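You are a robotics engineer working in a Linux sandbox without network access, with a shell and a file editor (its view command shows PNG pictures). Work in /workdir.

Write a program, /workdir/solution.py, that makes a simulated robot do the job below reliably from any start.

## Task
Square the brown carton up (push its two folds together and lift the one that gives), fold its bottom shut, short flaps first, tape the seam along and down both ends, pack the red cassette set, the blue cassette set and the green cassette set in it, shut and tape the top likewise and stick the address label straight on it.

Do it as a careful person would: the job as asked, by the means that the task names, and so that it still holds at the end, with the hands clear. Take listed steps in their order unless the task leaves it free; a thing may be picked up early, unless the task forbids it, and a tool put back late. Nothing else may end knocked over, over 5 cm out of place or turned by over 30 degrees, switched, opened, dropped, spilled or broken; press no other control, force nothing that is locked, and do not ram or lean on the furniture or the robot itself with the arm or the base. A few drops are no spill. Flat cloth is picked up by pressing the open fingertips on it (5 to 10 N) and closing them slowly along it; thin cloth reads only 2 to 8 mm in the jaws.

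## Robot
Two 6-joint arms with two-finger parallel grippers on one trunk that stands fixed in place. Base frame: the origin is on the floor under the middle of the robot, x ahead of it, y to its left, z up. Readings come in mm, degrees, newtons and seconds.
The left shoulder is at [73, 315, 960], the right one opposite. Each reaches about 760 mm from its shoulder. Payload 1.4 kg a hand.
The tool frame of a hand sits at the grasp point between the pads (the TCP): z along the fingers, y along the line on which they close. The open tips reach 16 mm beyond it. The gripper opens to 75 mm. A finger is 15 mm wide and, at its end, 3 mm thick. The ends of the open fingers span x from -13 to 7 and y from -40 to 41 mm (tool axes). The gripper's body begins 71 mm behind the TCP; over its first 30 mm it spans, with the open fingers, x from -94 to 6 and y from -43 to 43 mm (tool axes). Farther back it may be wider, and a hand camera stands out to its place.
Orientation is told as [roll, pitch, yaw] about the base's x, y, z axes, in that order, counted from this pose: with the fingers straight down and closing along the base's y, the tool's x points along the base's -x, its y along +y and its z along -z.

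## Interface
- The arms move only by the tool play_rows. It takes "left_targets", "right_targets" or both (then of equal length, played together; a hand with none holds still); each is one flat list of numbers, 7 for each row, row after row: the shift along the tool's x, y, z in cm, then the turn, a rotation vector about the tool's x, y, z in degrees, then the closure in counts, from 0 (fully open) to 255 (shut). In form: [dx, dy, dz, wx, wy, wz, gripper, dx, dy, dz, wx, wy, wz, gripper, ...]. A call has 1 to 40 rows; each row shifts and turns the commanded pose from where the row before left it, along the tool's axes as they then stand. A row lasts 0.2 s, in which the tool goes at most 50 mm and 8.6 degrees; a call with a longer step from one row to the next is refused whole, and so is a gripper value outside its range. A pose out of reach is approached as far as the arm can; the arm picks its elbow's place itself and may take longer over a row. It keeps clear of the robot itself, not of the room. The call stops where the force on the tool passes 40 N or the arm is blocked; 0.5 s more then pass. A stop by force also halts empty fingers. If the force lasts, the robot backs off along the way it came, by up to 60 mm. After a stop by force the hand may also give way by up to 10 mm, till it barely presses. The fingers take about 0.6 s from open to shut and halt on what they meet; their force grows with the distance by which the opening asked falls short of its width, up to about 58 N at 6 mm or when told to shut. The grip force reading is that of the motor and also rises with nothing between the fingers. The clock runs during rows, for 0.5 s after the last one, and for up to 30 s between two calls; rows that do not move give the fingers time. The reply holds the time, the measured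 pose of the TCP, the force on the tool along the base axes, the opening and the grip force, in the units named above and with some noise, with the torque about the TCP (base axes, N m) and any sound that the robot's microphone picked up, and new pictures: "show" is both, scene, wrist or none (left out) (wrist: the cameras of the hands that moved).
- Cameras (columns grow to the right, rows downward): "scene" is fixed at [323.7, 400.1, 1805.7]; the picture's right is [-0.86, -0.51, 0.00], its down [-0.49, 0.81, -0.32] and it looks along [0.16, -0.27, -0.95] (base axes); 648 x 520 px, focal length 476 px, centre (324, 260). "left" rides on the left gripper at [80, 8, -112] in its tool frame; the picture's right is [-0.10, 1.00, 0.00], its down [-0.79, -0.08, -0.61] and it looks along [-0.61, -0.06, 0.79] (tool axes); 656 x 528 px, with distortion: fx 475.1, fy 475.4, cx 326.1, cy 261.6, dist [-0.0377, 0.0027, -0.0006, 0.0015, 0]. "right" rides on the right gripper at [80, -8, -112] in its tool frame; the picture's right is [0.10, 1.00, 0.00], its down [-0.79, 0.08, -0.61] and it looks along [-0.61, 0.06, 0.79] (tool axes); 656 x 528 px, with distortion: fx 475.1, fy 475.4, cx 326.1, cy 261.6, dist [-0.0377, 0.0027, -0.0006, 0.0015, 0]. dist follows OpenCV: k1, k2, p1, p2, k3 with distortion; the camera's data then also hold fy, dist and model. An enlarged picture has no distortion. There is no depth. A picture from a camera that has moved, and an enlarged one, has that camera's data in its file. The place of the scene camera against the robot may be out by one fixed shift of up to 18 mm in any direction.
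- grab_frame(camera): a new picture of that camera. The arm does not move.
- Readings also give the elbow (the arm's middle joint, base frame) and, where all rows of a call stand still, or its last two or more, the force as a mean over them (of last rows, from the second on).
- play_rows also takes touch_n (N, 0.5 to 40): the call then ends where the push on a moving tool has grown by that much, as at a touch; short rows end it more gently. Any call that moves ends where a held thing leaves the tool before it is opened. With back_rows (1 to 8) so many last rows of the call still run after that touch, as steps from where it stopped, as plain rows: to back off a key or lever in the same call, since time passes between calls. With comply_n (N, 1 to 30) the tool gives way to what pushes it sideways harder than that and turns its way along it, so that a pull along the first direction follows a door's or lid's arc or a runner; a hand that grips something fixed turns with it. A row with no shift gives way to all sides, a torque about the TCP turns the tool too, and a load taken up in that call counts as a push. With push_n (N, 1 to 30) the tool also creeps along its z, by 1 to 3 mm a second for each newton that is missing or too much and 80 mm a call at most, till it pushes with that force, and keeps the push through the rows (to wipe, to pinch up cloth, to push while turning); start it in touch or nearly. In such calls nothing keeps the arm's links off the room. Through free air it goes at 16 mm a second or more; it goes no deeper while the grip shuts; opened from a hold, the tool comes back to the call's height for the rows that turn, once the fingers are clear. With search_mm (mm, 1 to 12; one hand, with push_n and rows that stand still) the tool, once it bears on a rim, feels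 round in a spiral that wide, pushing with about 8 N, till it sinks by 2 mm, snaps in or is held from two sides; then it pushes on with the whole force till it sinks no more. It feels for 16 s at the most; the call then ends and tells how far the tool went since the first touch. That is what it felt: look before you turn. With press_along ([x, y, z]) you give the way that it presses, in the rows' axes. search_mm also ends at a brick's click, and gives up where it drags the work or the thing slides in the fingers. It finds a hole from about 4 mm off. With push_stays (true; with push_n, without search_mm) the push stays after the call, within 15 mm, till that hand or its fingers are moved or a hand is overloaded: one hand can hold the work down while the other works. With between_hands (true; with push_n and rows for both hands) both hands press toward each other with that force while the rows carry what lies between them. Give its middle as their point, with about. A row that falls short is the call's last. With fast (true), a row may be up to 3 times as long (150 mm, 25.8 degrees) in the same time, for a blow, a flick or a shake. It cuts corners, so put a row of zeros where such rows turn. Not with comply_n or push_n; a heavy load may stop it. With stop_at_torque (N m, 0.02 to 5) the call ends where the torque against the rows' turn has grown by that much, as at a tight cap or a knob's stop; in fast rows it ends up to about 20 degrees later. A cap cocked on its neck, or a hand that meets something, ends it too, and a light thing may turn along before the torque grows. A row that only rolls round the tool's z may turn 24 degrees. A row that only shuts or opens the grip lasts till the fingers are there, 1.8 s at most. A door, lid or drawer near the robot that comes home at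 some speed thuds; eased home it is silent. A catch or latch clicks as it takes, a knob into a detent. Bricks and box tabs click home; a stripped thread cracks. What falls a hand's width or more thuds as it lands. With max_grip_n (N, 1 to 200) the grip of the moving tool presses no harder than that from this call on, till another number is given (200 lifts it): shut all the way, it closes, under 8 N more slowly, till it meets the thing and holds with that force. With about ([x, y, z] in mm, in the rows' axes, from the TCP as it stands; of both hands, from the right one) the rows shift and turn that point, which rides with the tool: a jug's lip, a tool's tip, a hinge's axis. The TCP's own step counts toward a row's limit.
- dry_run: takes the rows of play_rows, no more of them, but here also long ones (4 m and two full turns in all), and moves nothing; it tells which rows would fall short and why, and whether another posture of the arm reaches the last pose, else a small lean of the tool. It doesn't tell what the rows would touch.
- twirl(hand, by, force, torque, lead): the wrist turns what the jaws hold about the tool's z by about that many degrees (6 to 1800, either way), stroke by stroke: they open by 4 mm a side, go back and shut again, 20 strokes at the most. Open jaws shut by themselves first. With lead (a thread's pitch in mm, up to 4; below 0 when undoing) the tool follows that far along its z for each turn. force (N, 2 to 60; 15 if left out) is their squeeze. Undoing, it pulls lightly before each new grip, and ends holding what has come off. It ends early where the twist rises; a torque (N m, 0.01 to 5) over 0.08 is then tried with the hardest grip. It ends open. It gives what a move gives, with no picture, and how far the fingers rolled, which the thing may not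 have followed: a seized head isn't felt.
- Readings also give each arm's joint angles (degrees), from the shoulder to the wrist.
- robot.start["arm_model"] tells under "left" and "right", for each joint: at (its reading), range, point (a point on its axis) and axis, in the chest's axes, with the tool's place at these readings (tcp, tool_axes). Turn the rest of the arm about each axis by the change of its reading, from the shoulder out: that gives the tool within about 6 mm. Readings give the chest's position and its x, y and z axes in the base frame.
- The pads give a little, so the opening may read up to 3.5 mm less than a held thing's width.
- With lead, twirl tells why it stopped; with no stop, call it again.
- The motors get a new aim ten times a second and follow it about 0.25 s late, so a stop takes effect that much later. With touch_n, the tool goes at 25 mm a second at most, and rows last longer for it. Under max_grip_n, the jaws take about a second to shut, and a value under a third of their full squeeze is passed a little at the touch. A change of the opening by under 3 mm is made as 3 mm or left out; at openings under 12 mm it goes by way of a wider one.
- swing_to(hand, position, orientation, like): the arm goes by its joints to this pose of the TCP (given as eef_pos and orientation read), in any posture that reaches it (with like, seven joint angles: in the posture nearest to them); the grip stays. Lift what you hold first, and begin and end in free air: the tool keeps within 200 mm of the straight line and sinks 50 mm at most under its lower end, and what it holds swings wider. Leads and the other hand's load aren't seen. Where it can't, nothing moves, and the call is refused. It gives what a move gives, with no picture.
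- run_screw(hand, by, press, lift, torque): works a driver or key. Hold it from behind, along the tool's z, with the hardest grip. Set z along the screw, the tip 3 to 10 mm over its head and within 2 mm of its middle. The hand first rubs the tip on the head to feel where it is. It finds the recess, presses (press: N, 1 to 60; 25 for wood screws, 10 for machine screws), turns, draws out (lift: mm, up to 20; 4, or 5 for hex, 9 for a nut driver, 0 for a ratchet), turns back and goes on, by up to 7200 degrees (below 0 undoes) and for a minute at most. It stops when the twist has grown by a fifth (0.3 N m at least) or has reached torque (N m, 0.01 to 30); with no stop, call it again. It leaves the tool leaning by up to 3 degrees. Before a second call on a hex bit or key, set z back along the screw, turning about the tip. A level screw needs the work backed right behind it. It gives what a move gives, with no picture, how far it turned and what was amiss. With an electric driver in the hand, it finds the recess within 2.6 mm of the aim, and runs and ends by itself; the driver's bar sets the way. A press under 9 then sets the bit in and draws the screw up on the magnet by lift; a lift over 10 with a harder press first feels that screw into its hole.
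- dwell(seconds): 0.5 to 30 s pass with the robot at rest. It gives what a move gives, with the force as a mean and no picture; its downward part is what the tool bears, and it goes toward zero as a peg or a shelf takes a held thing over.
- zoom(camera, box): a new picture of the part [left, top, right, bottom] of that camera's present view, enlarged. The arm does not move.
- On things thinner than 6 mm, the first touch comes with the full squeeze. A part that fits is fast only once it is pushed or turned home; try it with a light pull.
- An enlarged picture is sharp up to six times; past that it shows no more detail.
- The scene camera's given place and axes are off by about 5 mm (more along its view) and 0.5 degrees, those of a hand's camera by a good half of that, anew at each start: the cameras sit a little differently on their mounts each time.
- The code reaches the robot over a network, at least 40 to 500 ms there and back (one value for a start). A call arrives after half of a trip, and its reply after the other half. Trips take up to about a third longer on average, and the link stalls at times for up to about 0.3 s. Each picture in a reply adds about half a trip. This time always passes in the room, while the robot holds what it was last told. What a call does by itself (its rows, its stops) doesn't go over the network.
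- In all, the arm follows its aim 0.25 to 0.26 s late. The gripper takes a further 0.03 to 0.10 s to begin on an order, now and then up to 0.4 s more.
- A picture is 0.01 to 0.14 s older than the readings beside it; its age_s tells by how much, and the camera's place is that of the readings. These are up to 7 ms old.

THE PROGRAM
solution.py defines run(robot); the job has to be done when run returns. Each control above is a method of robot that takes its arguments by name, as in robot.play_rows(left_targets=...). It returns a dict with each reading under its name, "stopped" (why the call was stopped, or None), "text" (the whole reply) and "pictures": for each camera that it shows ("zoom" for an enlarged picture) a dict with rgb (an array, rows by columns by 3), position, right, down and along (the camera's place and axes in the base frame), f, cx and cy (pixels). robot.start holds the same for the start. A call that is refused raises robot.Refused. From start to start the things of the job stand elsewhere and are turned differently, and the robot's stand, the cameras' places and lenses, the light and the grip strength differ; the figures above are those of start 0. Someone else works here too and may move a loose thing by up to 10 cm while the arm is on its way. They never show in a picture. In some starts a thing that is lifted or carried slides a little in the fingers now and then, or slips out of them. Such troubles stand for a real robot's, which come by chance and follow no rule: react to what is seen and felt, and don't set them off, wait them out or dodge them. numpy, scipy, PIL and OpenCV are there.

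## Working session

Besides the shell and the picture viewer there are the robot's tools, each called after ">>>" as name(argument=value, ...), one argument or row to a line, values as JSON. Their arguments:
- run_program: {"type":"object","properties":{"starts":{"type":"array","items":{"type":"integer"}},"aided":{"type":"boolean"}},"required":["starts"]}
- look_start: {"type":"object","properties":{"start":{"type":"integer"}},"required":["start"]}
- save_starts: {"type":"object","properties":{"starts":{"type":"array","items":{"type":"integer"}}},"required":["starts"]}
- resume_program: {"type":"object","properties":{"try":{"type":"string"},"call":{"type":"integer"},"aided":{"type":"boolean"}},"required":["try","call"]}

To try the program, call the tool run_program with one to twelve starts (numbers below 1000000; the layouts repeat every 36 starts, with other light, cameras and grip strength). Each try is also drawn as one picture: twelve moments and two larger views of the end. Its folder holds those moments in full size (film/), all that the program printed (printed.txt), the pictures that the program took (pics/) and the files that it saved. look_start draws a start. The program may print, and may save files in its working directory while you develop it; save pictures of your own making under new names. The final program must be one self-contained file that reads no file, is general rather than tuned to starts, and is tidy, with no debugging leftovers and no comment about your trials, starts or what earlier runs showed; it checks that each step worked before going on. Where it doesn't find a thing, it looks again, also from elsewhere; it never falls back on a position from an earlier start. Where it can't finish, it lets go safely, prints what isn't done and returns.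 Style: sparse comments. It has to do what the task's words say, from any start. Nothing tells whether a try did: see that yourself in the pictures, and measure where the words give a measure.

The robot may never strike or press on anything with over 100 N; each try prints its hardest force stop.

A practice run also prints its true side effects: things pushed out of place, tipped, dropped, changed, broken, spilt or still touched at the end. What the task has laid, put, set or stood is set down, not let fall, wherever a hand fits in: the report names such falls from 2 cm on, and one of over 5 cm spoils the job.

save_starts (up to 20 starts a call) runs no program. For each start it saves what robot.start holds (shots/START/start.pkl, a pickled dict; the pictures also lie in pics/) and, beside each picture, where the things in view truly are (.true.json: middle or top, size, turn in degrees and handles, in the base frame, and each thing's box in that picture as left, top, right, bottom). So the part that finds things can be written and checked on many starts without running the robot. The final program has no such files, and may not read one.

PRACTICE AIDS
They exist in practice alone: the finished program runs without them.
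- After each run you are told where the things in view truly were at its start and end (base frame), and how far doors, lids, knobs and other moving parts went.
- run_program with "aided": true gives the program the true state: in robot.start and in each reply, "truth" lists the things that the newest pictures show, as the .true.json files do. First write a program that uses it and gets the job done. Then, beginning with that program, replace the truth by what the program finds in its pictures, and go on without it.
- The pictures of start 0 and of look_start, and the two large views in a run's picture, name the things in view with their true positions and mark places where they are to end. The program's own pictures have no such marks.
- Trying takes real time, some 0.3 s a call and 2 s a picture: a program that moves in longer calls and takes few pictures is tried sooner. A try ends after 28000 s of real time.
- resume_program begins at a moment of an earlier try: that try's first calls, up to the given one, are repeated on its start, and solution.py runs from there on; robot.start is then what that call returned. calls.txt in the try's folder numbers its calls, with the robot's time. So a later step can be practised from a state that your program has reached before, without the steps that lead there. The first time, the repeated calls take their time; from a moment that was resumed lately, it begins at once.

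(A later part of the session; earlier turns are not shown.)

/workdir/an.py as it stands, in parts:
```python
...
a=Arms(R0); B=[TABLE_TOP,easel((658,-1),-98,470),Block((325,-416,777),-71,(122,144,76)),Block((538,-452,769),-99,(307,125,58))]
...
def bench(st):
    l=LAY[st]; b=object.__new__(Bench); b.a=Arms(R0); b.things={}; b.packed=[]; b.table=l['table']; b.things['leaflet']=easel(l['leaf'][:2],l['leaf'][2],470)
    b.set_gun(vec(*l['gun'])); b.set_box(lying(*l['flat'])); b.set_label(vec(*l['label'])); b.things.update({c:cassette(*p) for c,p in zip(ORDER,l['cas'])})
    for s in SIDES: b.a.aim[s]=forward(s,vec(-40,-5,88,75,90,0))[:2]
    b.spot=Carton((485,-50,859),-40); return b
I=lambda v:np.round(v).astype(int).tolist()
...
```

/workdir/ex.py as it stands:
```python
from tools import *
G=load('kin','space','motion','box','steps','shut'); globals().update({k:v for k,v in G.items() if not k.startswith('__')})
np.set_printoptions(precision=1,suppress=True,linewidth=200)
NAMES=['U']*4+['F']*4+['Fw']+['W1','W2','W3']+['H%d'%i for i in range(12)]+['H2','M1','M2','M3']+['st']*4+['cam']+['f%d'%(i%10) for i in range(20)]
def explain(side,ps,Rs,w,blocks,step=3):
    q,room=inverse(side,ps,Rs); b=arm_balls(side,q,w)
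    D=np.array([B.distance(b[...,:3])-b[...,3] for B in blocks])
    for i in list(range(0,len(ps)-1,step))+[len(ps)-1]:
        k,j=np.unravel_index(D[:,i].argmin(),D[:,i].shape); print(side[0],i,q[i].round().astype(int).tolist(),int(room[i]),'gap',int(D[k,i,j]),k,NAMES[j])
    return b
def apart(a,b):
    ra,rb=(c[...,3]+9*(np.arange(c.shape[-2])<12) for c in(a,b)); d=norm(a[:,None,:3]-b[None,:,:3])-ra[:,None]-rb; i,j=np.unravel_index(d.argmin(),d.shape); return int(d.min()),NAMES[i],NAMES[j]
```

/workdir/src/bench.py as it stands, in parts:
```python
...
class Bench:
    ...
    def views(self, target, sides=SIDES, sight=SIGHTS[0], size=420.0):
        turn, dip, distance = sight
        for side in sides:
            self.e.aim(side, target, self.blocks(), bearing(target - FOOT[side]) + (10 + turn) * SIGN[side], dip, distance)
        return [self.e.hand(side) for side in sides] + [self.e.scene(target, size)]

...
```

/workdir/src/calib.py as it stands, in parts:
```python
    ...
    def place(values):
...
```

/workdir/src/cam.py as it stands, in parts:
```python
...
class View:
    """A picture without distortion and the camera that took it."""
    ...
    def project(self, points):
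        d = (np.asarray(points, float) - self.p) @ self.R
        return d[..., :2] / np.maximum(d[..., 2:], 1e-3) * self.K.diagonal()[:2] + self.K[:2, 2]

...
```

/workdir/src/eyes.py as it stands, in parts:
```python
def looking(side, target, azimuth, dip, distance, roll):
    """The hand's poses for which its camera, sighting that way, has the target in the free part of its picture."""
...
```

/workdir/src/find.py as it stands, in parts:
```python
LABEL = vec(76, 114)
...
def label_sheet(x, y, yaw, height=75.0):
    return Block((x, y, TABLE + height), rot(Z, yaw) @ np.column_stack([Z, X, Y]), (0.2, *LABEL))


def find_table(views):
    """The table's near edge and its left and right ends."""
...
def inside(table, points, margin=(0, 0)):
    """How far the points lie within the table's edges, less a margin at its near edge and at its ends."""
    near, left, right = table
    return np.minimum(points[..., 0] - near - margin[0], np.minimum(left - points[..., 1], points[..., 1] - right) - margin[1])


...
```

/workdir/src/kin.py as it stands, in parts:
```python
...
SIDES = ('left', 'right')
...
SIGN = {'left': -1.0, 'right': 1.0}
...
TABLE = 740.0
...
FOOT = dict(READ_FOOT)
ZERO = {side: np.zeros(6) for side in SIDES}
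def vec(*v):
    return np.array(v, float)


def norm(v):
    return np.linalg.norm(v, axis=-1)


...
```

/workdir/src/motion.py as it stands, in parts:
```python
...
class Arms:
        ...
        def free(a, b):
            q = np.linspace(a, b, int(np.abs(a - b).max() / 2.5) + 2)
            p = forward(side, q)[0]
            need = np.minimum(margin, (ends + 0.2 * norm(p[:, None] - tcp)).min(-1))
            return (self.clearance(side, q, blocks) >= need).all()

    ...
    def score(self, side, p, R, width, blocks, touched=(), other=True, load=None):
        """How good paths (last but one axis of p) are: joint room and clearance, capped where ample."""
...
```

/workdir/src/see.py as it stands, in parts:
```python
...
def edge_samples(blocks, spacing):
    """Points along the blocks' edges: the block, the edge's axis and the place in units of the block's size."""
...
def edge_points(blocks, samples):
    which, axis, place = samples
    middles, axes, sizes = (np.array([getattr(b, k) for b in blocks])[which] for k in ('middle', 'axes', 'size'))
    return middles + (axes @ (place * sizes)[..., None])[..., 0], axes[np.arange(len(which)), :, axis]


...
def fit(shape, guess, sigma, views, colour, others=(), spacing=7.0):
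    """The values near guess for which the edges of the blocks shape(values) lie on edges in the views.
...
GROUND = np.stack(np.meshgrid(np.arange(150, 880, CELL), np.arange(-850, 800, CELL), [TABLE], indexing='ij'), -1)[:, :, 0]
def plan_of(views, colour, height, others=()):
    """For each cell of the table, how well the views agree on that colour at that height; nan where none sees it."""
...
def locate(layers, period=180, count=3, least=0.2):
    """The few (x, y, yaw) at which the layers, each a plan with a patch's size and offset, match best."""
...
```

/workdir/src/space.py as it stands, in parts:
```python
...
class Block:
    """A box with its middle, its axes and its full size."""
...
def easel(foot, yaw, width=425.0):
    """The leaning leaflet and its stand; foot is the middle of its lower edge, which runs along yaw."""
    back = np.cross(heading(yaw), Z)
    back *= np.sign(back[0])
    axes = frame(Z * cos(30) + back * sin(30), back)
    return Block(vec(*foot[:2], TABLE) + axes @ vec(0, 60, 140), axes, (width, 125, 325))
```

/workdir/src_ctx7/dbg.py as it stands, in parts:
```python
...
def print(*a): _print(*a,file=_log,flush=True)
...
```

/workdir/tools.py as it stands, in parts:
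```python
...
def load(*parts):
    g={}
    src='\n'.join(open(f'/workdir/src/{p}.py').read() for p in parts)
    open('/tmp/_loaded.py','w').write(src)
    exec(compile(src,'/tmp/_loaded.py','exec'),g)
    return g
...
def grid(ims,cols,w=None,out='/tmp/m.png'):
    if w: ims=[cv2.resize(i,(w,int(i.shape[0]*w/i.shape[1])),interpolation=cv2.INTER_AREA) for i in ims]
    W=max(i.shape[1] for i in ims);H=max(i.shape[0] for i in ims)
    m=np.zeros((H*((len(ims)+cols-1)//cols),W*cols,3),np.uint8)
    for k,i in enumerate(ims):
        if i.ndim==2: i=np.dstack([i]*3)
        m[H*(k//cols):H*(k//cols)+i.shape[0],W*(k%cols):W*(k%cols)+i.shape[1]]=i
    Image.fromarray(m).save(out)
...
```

```bash
cd /workdir && python3 - <<'E'
import pickle
f=open('runs/081_start27/views.pkl','rb')
while 1:
    try: v=pickle.load(f)
    except EOFError: break
    print(v['n'],round(v['t']),v['source'],[t['name'][:7] for t in v['truth'] if 'label' in t['name'] or t['name']=='brown carton'], end=' | ')
E
ls runs/081_start27/pics | grep png | tr '\n' ' '; cat /tmp/t2.py
```

```text
1 0 scene ['brown c', 'address'] | 4 7 scene ['brown c', 'address', 'label f'] | 5 7 scene ['brown c', 'address', 'label f'] | 6 7 scene ['brown c', 'address', 'label f'] | 7 7 scene ['brown c', 'address', 'label f'] | 10 14 left ['brown c', 'address', 'label f'] | 13 18 left ['brown c', 'address', 'label f'] | 17 29 right ['address', 'label f'] | 20 34 right ['address', 'label f'] | 22 38 scene ['address', 'label f'] | 25 44 left ['address', 'label f'] | 29 50 left ['address', 'label f'] | 33 55 left ['address', 'label f'] | 36 61 left ['address', 'label f'] | 40 66 left ['address', 'label f'] | 44 72 left ['address', 'label f'] | 47 76 left ['address', 'label f'] | 50 80 left ['address', 'label f'] | 54 90 left ['brown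 c', 'address', 'label f'] | 57 99 left ['brown c', 'address', 'label f'] | 60 103 left ['brown c', 'address', 'label f'] | 63 112 left ['address', 'label f'] | 67 124 right ['address'] | 70 128 right ['address'] | 73 132 right ['address'] | 76 135 right ['address'] | 79 140 right ['address', 'label f'] | 82 146 right ['address', 'label f'] | 85 151 right ['address'] | 88 154 right ['address'] | 90 156 right ['address'] | 93 161 right ['address', 'label f'] | 96 169 right ['address', 'label f'] | 98 171 right ['address', 'label f'] | 102 212 left ['brown c', 'address', 'label f'] | 104 216 right ['brown c', 'address', 'label f'] | 107 224 left ['brown c', 'address', 'label f'] | 110 233 right ['brown c', 'address', 'label f'] | 113 242 left ['address'] | 116 248 left ['address', 'label f'] | 124 268 left ['brown c', 'address', 'label f'] | 126 270 right ['brown c', 'address', 'label f'] | 127 270 scene ['brown c', 'address', 'label f'] | 130 279 scene ['brown c', 'address', 'label f'] | 131 279 scene ['brown c', 'address', 'label f'] | 132 279 scene ['brown c', 'address', 'label f'] | 133 279 scene ['brown c', 'address', 'label f'] | 136 286 left ['address', 'label f'] | 139 292 left ['address', 'label f'] | 143 302 right ['address', 'label f'] | 146 307 right ['address', 'label f'] | 148 311 scene ['address', 'label f'] | 151 317 left ['address', 'label f'] | 155 324 left ['address', 'label f'] | 158 328 left ['address', 'label f'] | 161 332 left ['address', 'label f'] | 164 337 left ['address', 'label f'] | 167 342 left ['address', 'label f'] | 170 347 left ['address', 'label f'] | 173 350 left ['address', 'label f'] | 176 359 left ['brown c', 'address', 'label f'] | 179 363 left ['brown c', 'address', 'label f'] | 182 371 left ['address', 'label f'] | 185 378 left ['address',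 'label f'] | 189 388 right ['address', 'label f'] | 192 392 right ['address'] | 195 396 right ['address'] | 198 403 right ['address'] | 201 409 right ['address', 'label f'] | 204 415 right ['address', 'label f'] | 207 420 right ['address'] | 210 424 right ['address', 'label f'] | 213 429 right ['address', 'label f'] | 216 436 right ['address', 'label f'] | 219 441 right ['address', 'label f'] | 221 443 right ['address', 'label f'] | 225 470 left ['brown c', 'address', 'label f'] | 228 479 right ['brown c', 'address', 'label f'] | 231 485 left ['address', 'label f'] | 234 492 right ['address', 'label f'] | 237 501 left ['brown c', 'address', 'label f'] | 240 507 left ['brown c', 'address', 'label f'] | 248 526 left ['brown c', 'address', 'label f'] | 250 528 right ['brown c', 'address', 'label f'] | 251 528 scene ['brown c', 'address', 'label f'] | 254 538 scene ['brown c', 'address', 'label f'] | 255 538 scene ['brown c', 'address', 'label f'] | 256 538 scene ['brown c', 'address', 'label f'] | 257 538 scene ['brown c', 'address', 'label f'] | 260 545 left ['address'] | 263 549 left ['address'] | 267 559 right ['address', 'label f'] | 270 563 right ['address', 'label f'] | 272 567 scene ['address', 'label f'] | 275 573 left ['address', 'label f'] | 278 577 left ['address', 'label f'] | 281 582 left ['address', 'label f'] | 284 586 left ['address', 'label f'] | 287 590 left ['address'] | 290 594 left ['address', 'label f'] | 293 599 left ['address', 'label f'] | 296 603 left ['address', 'label f'] | 299 611 left ['address', 'label f'] | 302 619 left ['brown c', 'address', 'label f'] | 305 623 left ['address', 'label f'] | 307 625 left ['address', 'label f'] | 311 638 right ['address'] | 314 642 right ['address'] | 317 645 right ['address', 'label f'] | 320 651 right ['address',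 'label f'] | 323 656 right ['address'] | 326 659 right ['address'] | 329 663 right ['address'] | 332 667 right ['address', 'label f'] | 335 673 right ['address', 'label f'] | 338 676 right ['address', 'label f'] | 341 683 right ['address', 'label f'] | 343 685 right ['address', 'label f'] | 346 706 left ['address', 'label f'] | 349 714 right ['address', 'label f'] | 352 722 left ['brown c', 'address', 'label f'] | 355 728 right ['brown c', 'address', 'label f'] | 358 737 left ['brown c', 'address', 'label f'] | 361 743 left ['address'] | 000_left.png 000_right.png 000_scene.png 001_scene.png 005_scene.png 006_zoom.png 007_zoom.png 008_zoom.png 012_left.png 016_left.png 021_right.png 025_right.png 028_zoom.png 032_left.png 037_left.png 042_left.png 046_left.png 051_left.png 056_left.png 060_left.png 063_left.png 068_left.png 072_left.png 076_left.png 080_left.png 085_right.png 088_right.png 092_right.png 095_right.png 099_right.png 103_right.png 106_right.png 110_right.png 112_right.png 115_right.png 119_right.png 121_right.png 126_left.png 128_right.png 132_left.png 135_right.png 139_left.png 142_left.png 151_left.png 154_right.png 155_zoom.png 158_scene.png 159_zoom.png 160_zoom.png 161_zoom.png 164_left.png 167_left.png 172_right.png 175_right.png 177_zoom.png 181_left.png 185_left.png 188_left.png 191_left.png 195_left.png 198_left.png 201_left.png 204_left.png 208_left.png 211_left.png 214_left.png 218_left.png 222_right.png 225_right.png 228_right.png 232_right.png 235_right.png 238_right.png 241_right.png 245_right.png 248_right.png 251_right.png 254_right.png 256_right.png 261_left.png 265_right.png 268_left.png 271_right.png 274_left.png 278_left.png 286_left.png 288_right.png 289_zoom.png 293_scene.png 294_zoom.png 295_zoom.png 296_zoom.png 299_left.png 302_left.png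 306_right.png 309_right.png 312_zoom.png 315_left.png 318_left.png 321_left.png 324_left.png 327_left.png 330_left.png 334_left.png 337_left.png 340_left.png 343_left.png 346_left.png 348_left.png 353_right.png 356_right.png 359_right.png 362_right.png 365_right.png 368_right.png 371_right.png 375_right.png 378_right.png 381_right.png 384_right.png 386_right.png 390_left.png 393_right.png 396_left.png 399_right.png 402_left.png 405_left.png import sys,time; sys.path.insert(0,'/workdir')
from an import *
import an
def views_of(d):
    with open(d+'/views.pkl','rb') as f:
        while True:
            try: x=pickle.load(f)
            except EOFError: return
            yield x
def ready(b,x):
    v=View.__new__(View); vars(v).update(x); v.rgb=cv2.imdecode(v.rgb,1); return b.e.place(v)
for st in map(int,sys.argv[1:]):
    d=f'/workdir/runs/077_start{st}'; b=resumed(R0,d+'/ck_0.pkl'); X=list(views_of(d))
    start={c:b.things[c] for c in ORDER}; n0=pickle.load(open(d+'/ck_0.pkl','rb'))['call']; shown=0
    for x,y in zip(X,X[1:]):
        if x['source']!='left' or y['source']!='scene' or x['n']<=n0: continue
        c=View.__new__(View); vars(c).update(x)
        T=[t for t in x['truth'] if t['name']=='cassette set' and abs(c.project(np.array(t['centre']))-(326,261)).max()<230 and t['centre'][2]<779.5]
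        if not T: continue
        V=[ready(b,x),ready(b,y)]
        for t in T:
            pt=np.array(t['centre']); 
            if abs(V[1].project(pt)-(324,260)).max()>90: continue
            col=max(ORDER,key=lambda k:sum(v.sample(v.mask(k),(pt+Z*np.array([0,10,20,30])[:,None])[None]).sum() for v in V))
            b.things={k:v for k,v in b.things.items() if k not in ORDER and k!='carton'}
            b.things[col]=cassette(pt[0]+3,pt[1]-3,t['yaw']+2); del SUPPORT[1:]
            r=cassette_again(b,col,V)
            print(st,x['n'],col,I(pt),t['yaw'],t['tilt'],'->',r and (I(r.middle-pt),int(wrap(bearing(r.axes[:,0])-t['yaw'],180)),'up' if r.axes[2,2]>.5 else 'FLAT'),' '.join(f'{a}{int(w)}:{s}' for a,w,s in SUPPORT[1:]))
            shown+=1
        if shown>9: break
```

```bash
cd /workdir && python3 - <<'E'
from tools import *
d='runs/081_start27/pics/'
ims=[np.array(Image.open(d+f+'.png').convert('RGB')) for f in ('006_zoom','112_right','128_right','135_right','159_zoom','160_zoom')]
grid(ims,3,440)
E
cat src/see.py
```

```text
def first_hit(eye, points, blocks, shrink=0.0):
    """How far along the way from the eye to each point the first block lies, as a fraction."""
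    first = np.full(points.shape[:-1], np.inf)
    for block in blocks:
        half = np.maximum(block.size / 2 - shrink, 0.01)
        start, way = (eye - block.middle) @ block.axes, (points - eye) @ block.axes + 1e-9
        a, b = (-half - start) / way, (half - start) / way
        enter = np.minimum(a, b).max(-1)
        first = np.minimum(first, np.where((enter < np.maximum(a, b).min(-1)) & (enter > 0), enter, np.inf))
    return first


def edge_samples(blocks, spacing):
    """Points along the blocks' edges: the block, the edge's axis and the place in units of the block's size."""
    rows = []
    for (b, block), axis in itertools.product(enumerate(blocks), range(3)):
        count = int(block.size[axis] / spacing)
        corners = itertools.product((-0.5, 0.5) if block.size[0] > 5 else (0,), (-0.5, 0.5))
        for t, corner in itertools.product(range(count), corners):
            rows.append((b, axis, *np.insert(corner, axis, (t + 0.5) / count - 0.5)))
    rows = np.array(rows)
    return rows[:, 0].astype(int), rows[:, 1].astype(int), rows[:, 2:]


def edge_points(blocks, samples):
    which, axis, place = samples
    middles, axes, sizes = (np.array([getattr(b, k) for b in blocks])[which] for k in ('middle', 'axes', 'size'))
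    return middles + (axes @ (place * sizes)[..., None])[..., 0], axes[np.arange(len(which)), :, axis]


def facing(block, eye):
    """Of a thin plate, whose rims look dark, only the face that is turned to the eye."""
    if block.size[0] > 5:
        return block
    normal = block.axes[:, 0] * np.sign((eye - block.middle) @ block.axes[:, 0])
    return Block(block.middle + normal * block.size[0] / 2, block.axes, block.size * vec(0, 1, 1))


def edge_evidence(view, blocks, samples, colour, others, offsets):
    """For the edge points in sight: their indices, normals, whether they are on the outline, and how much
    the picture looks like their edge at each offset along the normal."""
    blocks = [facing(b, view.p) for b in blocks]
    points, ways = edge_points(blocks, samples)
    sight = points - view.p
    seen = (first_hit(view.p, points, blocks + others, 0.6) > 1) & (np.abs((unit(sight) * ways).sum(-1)) < 0.95)
    seen = np.flatnonzero(seen & (view.sample(view.free, points[None])[0] > 0.9))
    if not len(seen):
        return seen, np.zeros((0, 3)), np.zeros(0, bool), np.zeros((0, len(offsets)))
    points, normals = points[seen], unit(np.cross(sight, ways)[seen])
    pixel = norm(sight[seen])[:, None, None] / view.K[0, 0] * normals[:, None]
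    line = points[:, None] + offsets[:, None] * normals[:, None]
    tones = view.tones()
    step = sum(view.sample(tones, line + pixel + ways[seen, None] * t) - view.sample(tones, line - pixel + ways[seen, None] * t)
               for t in (-1.5, 0, 1.5)) / 3
    strength = norm(step) + 2 * norm(step - step.mean(-1, keepdims=True))
    body = [np.isfinite(first_hit(view.p, points + s * vec(1.5, 7)[:, None, None] * normals, blocks)).any(0)[:, None] for s in (-1, 1)]
    shown = [view.sample(view.mask(colour), line + s * 2.5 * pixel) for s in (-1, 1)]
    gate = np.prod([np.where(b, m, 1 - 0.6 * m) for b, m in zip(body, shown)], 0) * np.where(body[0] & body[1], 0.6, 1)
    return seen, normals, (body[0] ^ body[1])[:, 0], strength / (strength + 0.3) * gate * view.sample(view.free, line)


def fit(shape, guess, sigma, views, colour, others=(), spacing=7.0):
    """The values near guess for which the edges of the blocks shape(values) lie on edges in the views.

    Also returns the share of the outline that the pictures bear out and the length of it in sight."""
    guess, sigma, random = np.array(guess, float), np.array(sigma, float), np.random.default_rng(0)
    samples, values = edge_samples(shape(guess), spacing), guess
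    for spread in (1, 0.5, 0.2, 0.06):
        blocks = shape(values)
        points = edge_points(blocks, samples)[0]
        moves = np.array([edge_points(shape(values + 0.01 * s), samples)[0] - points for s in np.diag(sigma)]) * 100
        reach = 2 + 2 * spread * np.percentile(norm(norm(moves).T), 90)
        offsets = np.linspace(-reach, reach, 101)
        parts = [edge_evidence(v, blocks, samples, colour, list(others), offsets) for v in views]
        seen, normals, outline, evidence = map(np.concatenate, zip(*parts))
        if outline.sum() < 5:
            return guess, 0.0, 0.0
        slopes, rows = (moves[:, seen] * normals).sum(-1) * 50 / reach, np.arange(len(seen))
        best, scatter = np.zeros(len(guess)), np.full(len(guess), float(spread))
        for width in (9, 7, 5, 3, 2, 1):
            smooth = ndimage.uniform_filter1d(ndimage.maximum_filter1d(evidence, width), width + 1 - width % 2)
            trials = best + scatter * random.normal(size=(300, len(guess)))
            score = smooth[rows, np.clip(np.rint(trials @ slopes).astype(int) + 50, 0, 100)].sum(1)
            elite = trials[np.argsort(norm(trials + (values - guess) / sigma) ** 2 * 0.5 - score)[:20]]
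            best, scatter = elite.mean(0), elite.std(0) * 1.2 + 0.03 * spread
        values = values + best * sigma
    found = ndimage.maximum_filter1d(evidence, int(150 / reach) | 1)[rows, np.clip(np.rint(best @ slopes).astype(int) + 50, 0, 100)]
    return values, (found[outline] > 0.3).mean(), outline.sum() * spacing


CELL = 5.0
GROUND = np.stack(np.meshgrid(np.arange(150, 880, CELL), np.arange(-850, 800, CELL), [TABLE], indexing='ij'), -1)[:, :, 0]


def plan_of(views, colour, height, others=()):
    """For each cell of the table, how well the views agree on that colour at that height; nan where none sees it."""
    points, total, count = GROUND + Z * height, 0, 0
    for view in views:
        free = (view.sample(view.free, points) > 0.9) & (first_hit(view.p, points, others) > 1)
        total, count = total + free * view.sample(view.mask(colour), points), count + free
    return total / np.where(count, count, np.nan)


def patch(yaw, size, offset=(0, 0), rim=15.0):
    """A template for plans: a rectangle against its surround."""
    half = np.ceil((norm(vec(*size)) / 2 + norm(vec(*offset)) + rim) / CELL)
    cells = np.stack(np.meshgrid(*[np.arange(-half, half + 1) * CELL] * 2, indexing='ij'), -1) @ rot(Z, yaw)[:2, :2]
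    beyond = (np.abs(cells - offset) - np.divide(size, 2)).max(-1)
    inner, outer = beyond < 0, (beyond > 0) & (beyond < rim)
    return inner / inner.sum() - 0.7 * outer / outer.sum()


def locate(layers, period=180, count=3, least=0.2):
    """The few (x, y, yaw) at which the layers, each a plan with a patch's size and offset, match best."""
    yaws, found = np.arange(0, period, 5), []
    scores = np.array([sum(cv2.filter2D(np.nan_to_num(plan, nan=0.15), -1, patch(yaw, *form)) for plan, *form in layers) for yaw in yaws])
    while len(found) < count and scores.max() > least * len(layers):
        k, i, j = np.unravel_index(np.argmax(scores), scores.shape)
        found.append(vec(*GROUND[i, j, :2], wrap(yaws[k])))
        scores[np.abs(wrap(yaws - yaws[k], period)) < 30, max(i - 3, 0):i + 4, max(j - 3, 0):j + 4] = 0
    return found


def best_fit(shape, guesses, *details, least=0.55):
    """Of the fits from several guesses, the values that the pictures bear out best; None if they bear out none."""
    values, best = None, least
    for guess in guesses:
        found, support, _ = fit(shape, guess, *details)
        if support > best:
            values, best = found, support
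        if best > 0.85:
            break
    SUPPORT[0] = best * 100
    return values
```

View /tmp/m.png

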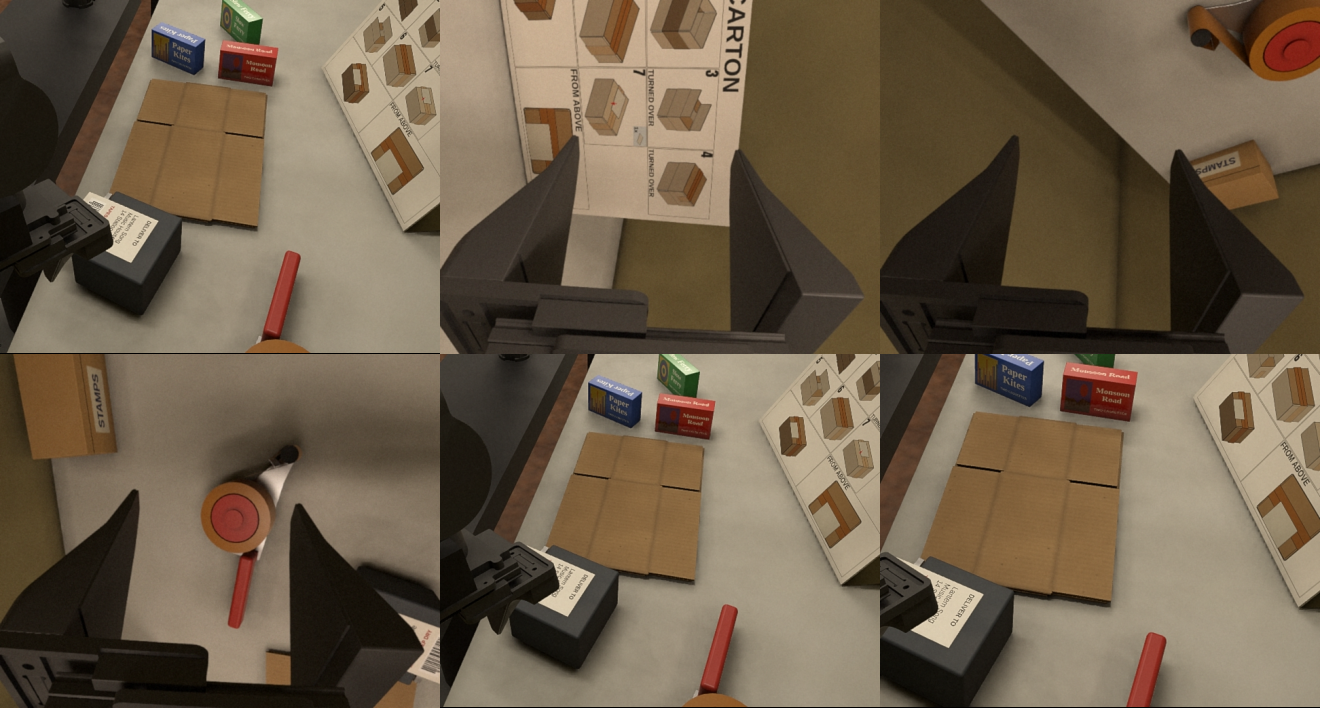

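```bash
cd /workdir && sed -n '1,/def survey/p' src/eyes.py; cat src/cam.py; cat an.py
```

```text
def looking(side, target, azimuth, dip, distance, roll):
    """The hand's poses for which its camera, sighting that way, has the target in the free part of its picture."""
    s = -SIGN[side]
    mount = Rot.from_matrix(np.column_stack([vec(-0.1 * s, 1, 0), vec(-0.79, -0.08 * s, -0.61), vec(-0.61, -0.06 * s, 0.79)]))
    sight = rot(Z, azimuth) @ rot(Y, dip) @ np.column_stack([Y, Z, X])
    R = sight @ rot(Z, roll) @ rot(X, -12) @ mount.as_matrix().T
    return target - sight[..., 2] * distance[..., None] - R @ vec(80, 8 * s, -112), R


class Eyes:
    """Takes pictures and puts their cameras where they truly are."""

    def __init__(self, arms):
        self.a, self.robot = arms, arms.robot
        self.error = {source: np.zeros(6) for source in ('scene', *SIDES)}
        self.white = dict.fromkeys(self.error, vec(150, 145, 130))
        self.whole = self.scene()

    def view(self, source, picture):
        view, a = View(picture, source), self.a
        p, R = (np.zeros(3), np.eye(3)) if source == 'scene' else a.told(source)
        view.mount = (view.p - p) @ R, R.T @ view.R
        view.arms = {s: (a.joints(s) - ZERO[s], a.opening(s), a.load[s]) for s in SIDES}
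        return self.place(view)

    def place(self, view):
        error, source = self.error[view.source], view.source
        p, R = (np.zeros(3), np.eye(3)) if source == 'scene' else forward(source, view.arms[source][0] + ZERO[source])[:2]
        view.p, view.R = p + R @ (view.mount[0] + error[:3]), R @ view.mount[1] @ from_rotvec(error[3:])
        view.reset(self.white[source])
        for side, (q, width, load) in view.arms.items():
            for i, balls in enumerate(arm_solids(side, q + ZERO[side], width, load)):
                if side != source or i not in (1, 2, 4, 5):
                    view.hide(balls)
        return view

    def hand(self, side):
        self.a.reply = self.robot.dwell(seconds=0.5)
        return self.view(side, self.robot.grab_frame(camera=side)['pictures'][side])

    def scene(self, middle=None, size=420.0):
        """The fixed camera's picture, enlarged round middle."""
        if middle is None:
            return self.view('scene', self.robot.grab_frame(camera='scene')['pictures']['scene'])
        whole = self.whole
        full = vec(*whole.rgb.shape[1::-1])
        half = full / 2 * np.clip(size * whole.K[0, 0] / norm(middle - whole.p) / full[1], 1 / 6, 0.99)
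        centre = np.clip(whole.project(middle), half, full - half)
        box = [int(v) for v in (*(centre - half), *(centre + half))]
        return self.view('scene', self.robot.zoom(camera='scene', box=box)['pictures']['zoom'])

    def aim(self, side, target, blocks, azimuth, dip, distance, roll=0.0):
        """Brings a hand's camera to bear on the target, as nearly that way as the arm can."""
        a, noise = self.a, self.a.random.normal(size=(500, 4)) * np.linspace(0, 1.6, 500)[:, None]
        values = vec(azimuth, dip, distance, roll) + noise * (25, 12, 0.08 * distance, 60)
        p, R = looking(side, target, *values.T)
        good = np.flatnonzero(a.score(side, p[:, None], R[:, None], a.width(side), blocks, load=a.load[side]) > 11)
        sight = Block((self.whole.p + target) / 2, frame(target - self.whole.p, X), (150, 150, norm(target - self.whole.p)))
        hides = gap(arm_balls(side, inverse(side, p[good], R[good])[0], 0), [sight]) < 0
        for i in good[np.argsort(norm(noise[good]) + 0.8 * hides)][:4]:
            try:
                a.travel(side, p[i], R[i], blocks)
                return
            except Trouble:
                continue

    def look(self, side, *sight, **options):
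        self.aim(side, *sight, **options)
        return self.hand(side)

    def survey(self):
# Hue, half its width, least and most saturation, least and most brightness, all against the table's grey.
COLOURS = {'red': (-8, 17, 0.25, 9, -2.2, 9), 'green': (-143, 25, 0.2, 9, -1.8, 9), 'blue': (120, 25, 0.25, 9, -1.6, 9),
           'card': (-58, 13, 0.22, 0.75, -1.4, 9), 'tape': (-66, 12, 0.68, 9, -1.7, 9),
           'dark': (0, 999, -9, 0.35, -9, -0.7), 'paper': (0, 999, -9, 0.2, -0.3, 9)}


def within(x, low, high, soft):
    return np.clip(np.minimum(x - low, high - x) / soft + 0.5, 0, 1)


class View:
    """A picture without distortion and the camera that took it."""

    def __init__(self, picture, source):
        self.source, self.rgb = source, np.ascontiguousarray(picture['rgb'])
        self.K = np.array([[picture['f'], 0, picture['cx'] - 0.5],
                           [0, picture.get('fy', picture['f']), picture['cy'] - 0.5], [0, 0, 1]])
        if picture.get('dist') is not None:
            self.rgb = cv2.undistort(self.rgb, self.K, np.array(picture['dist'], float))
        self.p = np.array(picture['position'], float)
        self.R = Rot.from_matrix(np.column_stack([picture[k] for k in ('right', 'down', 'along')])).as_matrix()

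    def reset(self, white):
        self.free = np.pad(np.ones(np.subtract(self.rgb.shape[:2], 8), np.float32), 4)
        self.white, self.masks = white, {}

    def project(self, points):
        d = (np.asarray(points, float) - self.p) @ self.R
        return d[..., :2] / np.maximum(d[..., 2:], 1e-3) * self.K.diagonal()[:2] + self.K[:2, 2]

    def rays(self, pixels):
        xy = (np.asarray(pixels, float) - self.K[:2, 2]) / self.K.diagonal()[:2]
        return np.concatenate([xy, np.ones_like(xy[..., :1])], -1) @ self.R.T

    def sample(self, image, points):
        """The image's values at a grid of points in space; zero outside the picture."""
        return cv2.remap(image, np.clip(self.project(points), -9, 9999).astype(np.float32), None, cv2.INTER_LINEAR)

    def hide(self, balls):
        """Marks the part of the picture that a solid round these balls covers."""
        balls = balls[(balls[:, :3] - self.p) @ self.R[:, 2] > balls[:, 3] / 2 + 8]
        if len(balls):
            ring = rot(Z, np.arange(0, 360, 30)) @ X @ self.R.T
            pixels = self.project(balls[:, None, :3] + ring * (balls[:, 3:, None] * 1.1 + 2)).reshape(-1, 2)
            cv2.fillConvexPoly(self.free, cv2.convexHull(np.clip(pixels, -2e4, 2e4).astype(np.int32)), 0)

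    def tones(self):
        return np.log((cv2.GaussianBlur(self.rgb.astype(np.float32), (0, 0), 0.8) + 8) / (self.white + 8).astype(np.float32))

    def mask(self, colour):
        """How well each pixel has that colour, from 0 to 1."""
        if colour not in self.masks:
            r, g, b = np.moveaxis(self.tones(), -1, 0)
            hue, width, pale, rich, dim, bright = COLOURS[colour]
            self.masks[colour] = (within(wrap(np.degrees(np.arctan2(b - g, r - g)) - hue), -width, width, 8)
                                  * within(np.hypot(r - g, b - g), pale, rich, 0.12) * within(g, dim, bright, 0.3))
        return self.masks[colour]
import pickle,numpy as np,itertools
src=open('/workdir/solution.py').read().replace("open('log.txt','w')","__import__('sys').stdout")
exec(compile(src,'/workdir/solution.py','exec'),globals())
class R0: start=pickle.load(open('/workdir/shots/13/start.pkl','rb'))
a=Arms(R0); B=[TABLE_TOP,easel((658,-1),-98,470),Block((325,-416,777),-71,(122,144,76)),Block((538,-452,769),-99,(307,125,58))]
def why(side,ps,Rs,blocks,width=10,load=None,touched=()):
    q,room=inverse(side,ps,Rs); b=arm_balls(side,q,width,load)
    for i in range(len(ps)):
        d=np.array([k.distance(b[i,:,:3])-b[i,:,3] for k in list(blocks)+ROBOT_BODY]); d[len(blocks):,:4]=99; k,j=np.unravel_index(d.argmin(),d.shape)
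        print('  ',side[0],i,ps[i].round().astype(int).tolist(),'q',q[i].round().astype(int).tolist(),'room',int(room[i]),'gap',int(d.min()),'block',k,'ball',j,'touched',int(gap(arm_balls(side,q[i],width,tips=False),touched)))
LAY=pickle.load(open('/workdir/layouts.pkl','rb'))
def bench(st):
    l=LAY[st]; b=object.__new__(Bench); b.a=Arms(R0); b.things={}; b.packed=[]; b.table=l['table']; b.things['leaflet']=easel(l['leaf'][:2],l['leaf'][2],470)
    b.set_gun(vec(*l['gun'])); b.set_box(lying(*l['flat'])); b.set_label(vec(*l['label'])); b.things.update({c:cassette(*p) for c,p in zip(ORDER,l['cas'])})
    for s in SIDES: b.a.aim[s]=forward(s,vec(-40,-5,88,75,90,0))[:2]
    b.spot=Carton((485,-50,859),-40); return b
I=lambda v:np.round(v).astype(int).tolist()
__all__=[k for k in globals() if not k.startswith('__')]
```

```bash
cd /workdir && cat > vw.py <<'E'
from an import *
import an
def views_of(d):
    with open('/workdir/runs/'+d+'/views.pkl','rb') as f:
        while True:
            try: yield pickle.load(f)
            except EOFError: return
def eyes_of(x):
    FOOT.update(x['cal'][0]); ZERO.update(x['cal'][1]); e=object.__new__(Eyes); e.error,e.white=x['cal'][2:]; return e
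def ready(e,x):
    v=View.__new__(View); vars(v).update(x); v.rgb=cv2.imdecode(v.rgb,1); return e.place(v)
def show(ims,cols,w):
    from tools import grid; grid([np.ascontiguousarray(i) for i in ims],cols,w)
def drawn(v,blocks,colour=(255,0,255)):
    im=(255*(v.rgb/255.)**.7*(0.6+0.4*v.free[...,None])).astype(np.uint8)
    for p in v.project(edge_points(blocks,edge_samples(blocks,5))[0]): cv2.circle(im,tuple(int(c) for c in p),1,colour,-1)
    cv2.putText(im,f'{v.n} {v.source}',(4,22),0,.8,(255,255,0),2); return im
E
cat > /tmp/t3.py <<'E'
import sys; sys.path.insert(0,'/workdir')
from vw import *
X_=list(views_of('081_start27')); e=eyes_of([x for x in X_ if x['n']==116][0])
V=[ready(e,x) for x in X_ if x['n'] in (4,5,6,7,22,54,57,60,63,90,93,96,98,102,104,107,110,113,116)]
print([t for t in V[0].truth if 'label' in t['name']])
table=find_table(V[:13]); print(table, e.white)
dark = plan_of(V, 'dark', 72) * (inside(table, GROUND, (10, 70)) > 0), (120, 118), (0, 26)
light = ndimage.grey_closing(np.nan_to_num(plan_of(V, 'paper', 75)), 3), LABEL
G=locate([dark, dark, light], 360, 8); print(G)
for g in G: print(g, fit(lambda k: [label_sheet(*k)], g,(6, 6, 4), V, 'paper', (), 4))
L=[label_sheet(268,-215,-70)]
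show([drawn(v,L) for v in V if v.n in (5,54,57,90,102,104)]+[np.repeat((np.nan_to_num(p[0][:80,60:200])*255).astype(np.uint8)[...,None],3,2) for p in (dark,light)],4,380)
E
python3 /tmp/t3.py
```

```text
[{'name': 'address label', 'centre': [273.0, -213.0, 815.0], 'size': [76.0, 114.0, 0.0], 'yaw': -106.0, 'tilt': 0, 'foot_top_z': [814.0, 816.0]}, {'name': 'label feeder', 'centre': [298.0, -220.0, 777.0], 'size': [120.0, 118.0, 75.0], 'yaw': -106.0, 'tilt': 0, 'foot_top_z': [740.0, 815.0]}]
(np.float64(177.5), np.float64(745.0), np.float64(-630.0)) {'scene': array([165., 153., 131.]), 'left': array([152., 139., 119.]), 'right': array([137., 120., 101.])}
[array([ 305., -240., -180.]), array([ 310., -245.,  150.]), array([ 285., -240.,  170.]), array([ 280., -245., -145.]), array([ 280., -255., -115.]), array([ 305., -260., -180.]), array([ 330., -275.,   80.]), array([ 300., -245., -150.])]
[ 305. -240. -180.] (array([ 315.9, -245.8, -194. ]), np.float64(0.1586021505376344), np.int64(1488))
[ 310. -245.  150.] (array([ 316.6, -248.2,  160.1]), np.float64(0.13172043010752688), np.int64(1488))
[ 285. -240.  170.] (array([ 279.3, -236.2,  164.2]), np.float64(0.4375), np.int64(1280))
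[ 280. -245. -145.] (array([ 285.8, -241.7, -144.5]), np.float64(0.09385113268608414), np.int64(1236))
[ 280. -255. -115.] (array([ 281.1, -253.7, -116.7]), np.float64(0.012578616352201259), np.int64(1272))
[ 305. -260. -180.] (array([ 315.8, -246.1, -194.3]), np.float64(0.1586021505376344), np.int64(1488))
[ 330. -275.   80.] (array([ 330.7, -267.7,   78.8]), np.float64(0.04580152671755725), np.int64(1572))
[ 300. -245. -150.] (array([ 298.5, -246.1, -151.8]), np.float64(0.1069364161849711), np.int64(1384))
```

View /tmp/m.png

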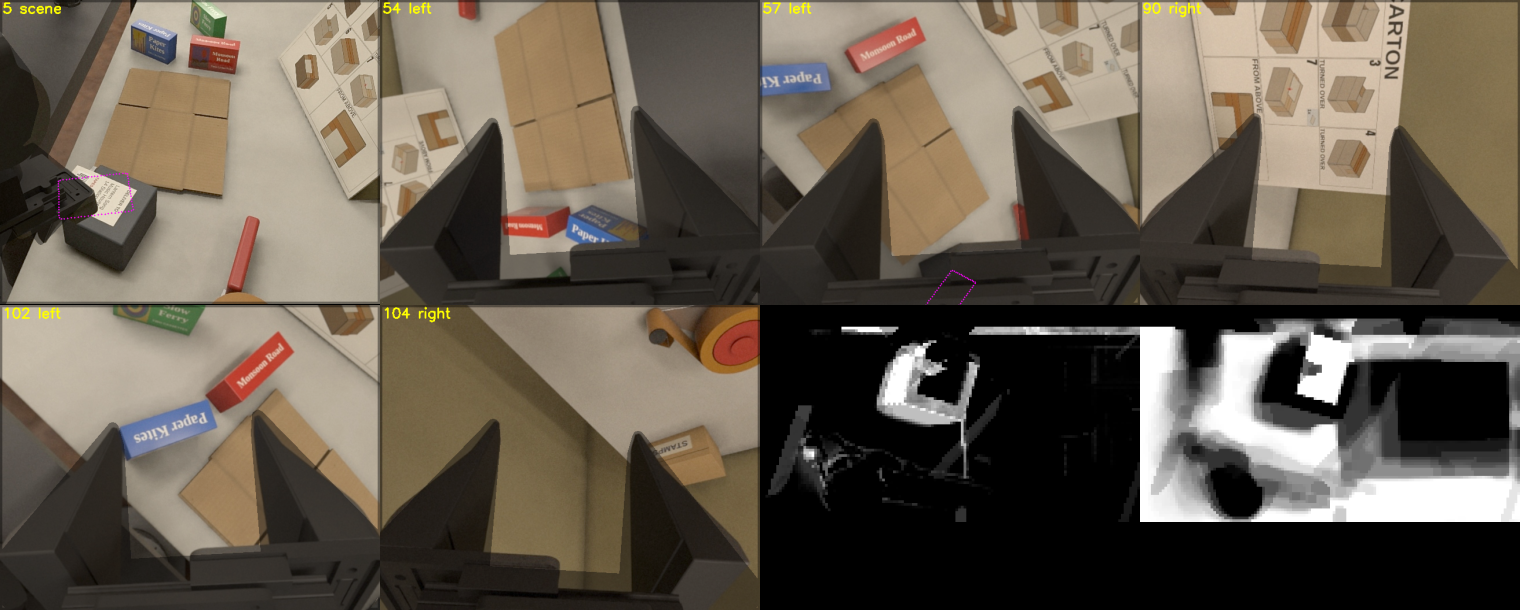

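```bash
cd /workdir && cat > /tmp/t4.py <<'E'
import sys; sys.path.insert(0,'/workdir')
from an import *
b=bench(13); a=b.a
room = [Block((600, 0, TABLE), 0, (1200, 2400, 190)), easel((570, 0), 90, 1200)]
for side in SIDES:
  s=SIGN[side]
  for x,y,az,dip,dist in [(340, 40, 45,72,600), (520, 130, 20,72,600), (520, 480, -15,72,600), (330, 380, -10,72,600),(350,300,0,75,560),(550,450,0,75,560),(450,0,0,75,560),(350,300,0,75,460),(330,380,-10,72,480),(340,40,45,72,500)]:
    out=[]
    for k in range(3):
        noise=a.random.normal(size=(500, 4)) * np.linspace(0, 1.6, 500)[:, None]
        values = vec(az*s, dip, dist, 0) + noise * (25, 12, 0.08 * dist, 60)
        p, R = looking(side, vec(x,-y*s,TABLE), *values.T)
        good = np.flatnonzero(a.score(side, p[:, None], R[:, None], 75, room) > 11)
        out.append((len(good), I(values[good[np.argmin(norm(noise[good]))]]) if len(good) else None))
    print(side,x,y,dist,out)
E
python3 /tmp/t4.py; grep -n "def inverse" -A32 src/kin.py; grep -n "LIMITS =" src/kin.py
```

```text
left 340 40 600 [(5, [-15, 70, 505, -82]), (2, [-24, 73, 485, -93]), (2, [-69, 61, 556, 84])]
left 520 130 600 [(5, [-18, 66, 510, -90]), (6, [-1, 58, 558, -60]), (3, [-4, 57, 558, -91])]
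left 520 480 600 [(9, [1, 53, 584, 56]), (4, [46, 57, 513, -46]), (6, [-10, 63, 549, 66])]
left 330 380 600 [(0, None), (1, [-39, 69, 472, 55]), (1, [3, 58, 418, 47])]
left 350 300 560 [(0, None), (0, None), (0, None)]
left 550 450 560 [(17, [-16, 66, 544, 72]), (11, [1, 62, 557, 101]), (10, [0, 65, 534, 78])]
left 450 0 560 [(4, [6, 59, 491, -45]), (10, [-23, 65, 555, -86]), (8, [-5, 53, 510, -37])]
left 350 300 460 [(11, [16, 62, 422, -39]), (21, [25, 71, 453, -90]), (15, [-27, 63, 444, 52])]
left 330 380 480 [(9, [-14, 70, 427, 74]), (7, [-8, 62, 430, 57]), (13, [48, 72, 448, -77])]
left 340 40 500 [(22, [-59, 77, 469, 92]), (11, [-68, 68, 507, 81]), (26, [-53, 61, 456, 40])]
right 340 40 600 [(1, [86, 48, 508, -39]), (1, [16, 69, 517, 81]), (3, [57, 72, 546, -118])]
right 520 130 600 [(7, [41, 61, 584, -80]), (12, [6, 50, 606, 78]), (4, [4, 54, 582, 76])]
right 520 480 600 [(5, [-3, 62, 580, -93]), (7, [-39, 64, 526, 72]), (8, [-2, 55, 551, -49])]
right 330 380 600 [(0, None), (0, None), (0, None)]
right 350 300 560 [(1, [-28, 69, 414, -160]), (0, None), (1, [-34, 44, 429, 0])]
right 550 450 560 [(9, [17, 66, 540, -68]), (8, [8, 60, 517, -58]), (8, [14, 62, 564, -65])]
right 450 0 560 [(7, [12, 62, 546, 71]), (7, [13, 55, 539, 51]), (6, [25, 52, 516, 77])]
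right 350 300 460 [(23, [-27, 63, 428, 41]), (22, [10, 63, 413, -53]), (23, [21, 65, 432, -49])]
right 330 380 480 [(10, [-37, 68, 415, 53]), (9, [-47, 67, 428, 45]), (9, [11, 67, 414, -32])]
right 340 40 500 [(20, [13, 65, 509, 65]), (26, [57, 64, 481, -72]), (28, [32, 56, 488, 54])]
103:def inverse(side, p, R):
104-    """Joint angles for one or many poses, and the degrees left to the nearest limit."""
105-    s = SIGN[side]
106-    x, y, z = np.moveaxis((p - R @ vec(44, 0, 166.3) - FOOT[side]) @ FOOT_AXES, -1, 0)
107-    azimuth = np.degrees(np.arctan2(y, x))
108-    M = rot(Z, -azimuth) @ FOOT_AXES.T @ R @ AHEAD.T
109-    pitch = wrap(np.degrees(np.arctan2(-M[..., 2, 0], M[..., 0, 0])) - 60) + 60
110-    yaw = np.degrees(np.arcsin(np.clip(M[..., 1, 0], -1, 1)))
111-    M = rot(Z, -yaw) @ rot(Y, -pitch) @ M
112-    roll = np.degrees(np.arctan2(M[..., 2, 1], M[..., 1, 1]))
113-    r, h = np.hypot(x, y) - 20 - 74 * cos(pitch), z + 74 * sin(pitch)
114-    d = np.hypot(r, h)
115-    bend = np.arccos(np.clip((d * d - UPPER ** 2 - FORE ** 2) / (2 * UPPER * FORE), -1, 1))
116-    lean = np.degrees(np.arctan2(r, h) - np.arctan2(FORE * np.sin(bend), UPPER + FORE * np.cos(bend)))
117-    elbow = np.degrees(bend + FORE_ANGLE)
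118-    q = np.stack([s * azimuth, lean, elbow, pitch - lean - elbow + 90, 90 - s * yaw, s * roll], -1)
119-    room = np.minimum(q - ZERO[side] - LIMITS[:, 0], LIMITS[:, 1] + ZERO[side] - q).min(-1)
120-    return q, np.minimum(room, (UPPER + FORE - d) / 2)
121-
122-
123-def read_joints(side, p, R):
124-    """The joints' readings that go with a pose as the robot tells it."""
125-    return inverse(side, FOOT[side] + FOOT_AXES @ (p - READ_FOOT[side]), FOOT_AXES @ R)[0]
126-
127-
128-def read_pose(side, q):
129-    """The pose that the robot tells for these readings of its joints."""
130-    p, R, _ = forward(side, q)
131-    return READ_FOOT[side] + (p - FOOT[side]) @ FOOT_AXES, FOOT_AXES.T @ R
132-
133-
134-def jacobian(side, q):
135-    """Shift in mm and turn in degrees of the tool for each degree of each joint."""
16:LIMITS = np.array([[-148, 173], [-88, 118], [2, 175], [-88, 88], [2, 178], [-118, 118]], float)
```

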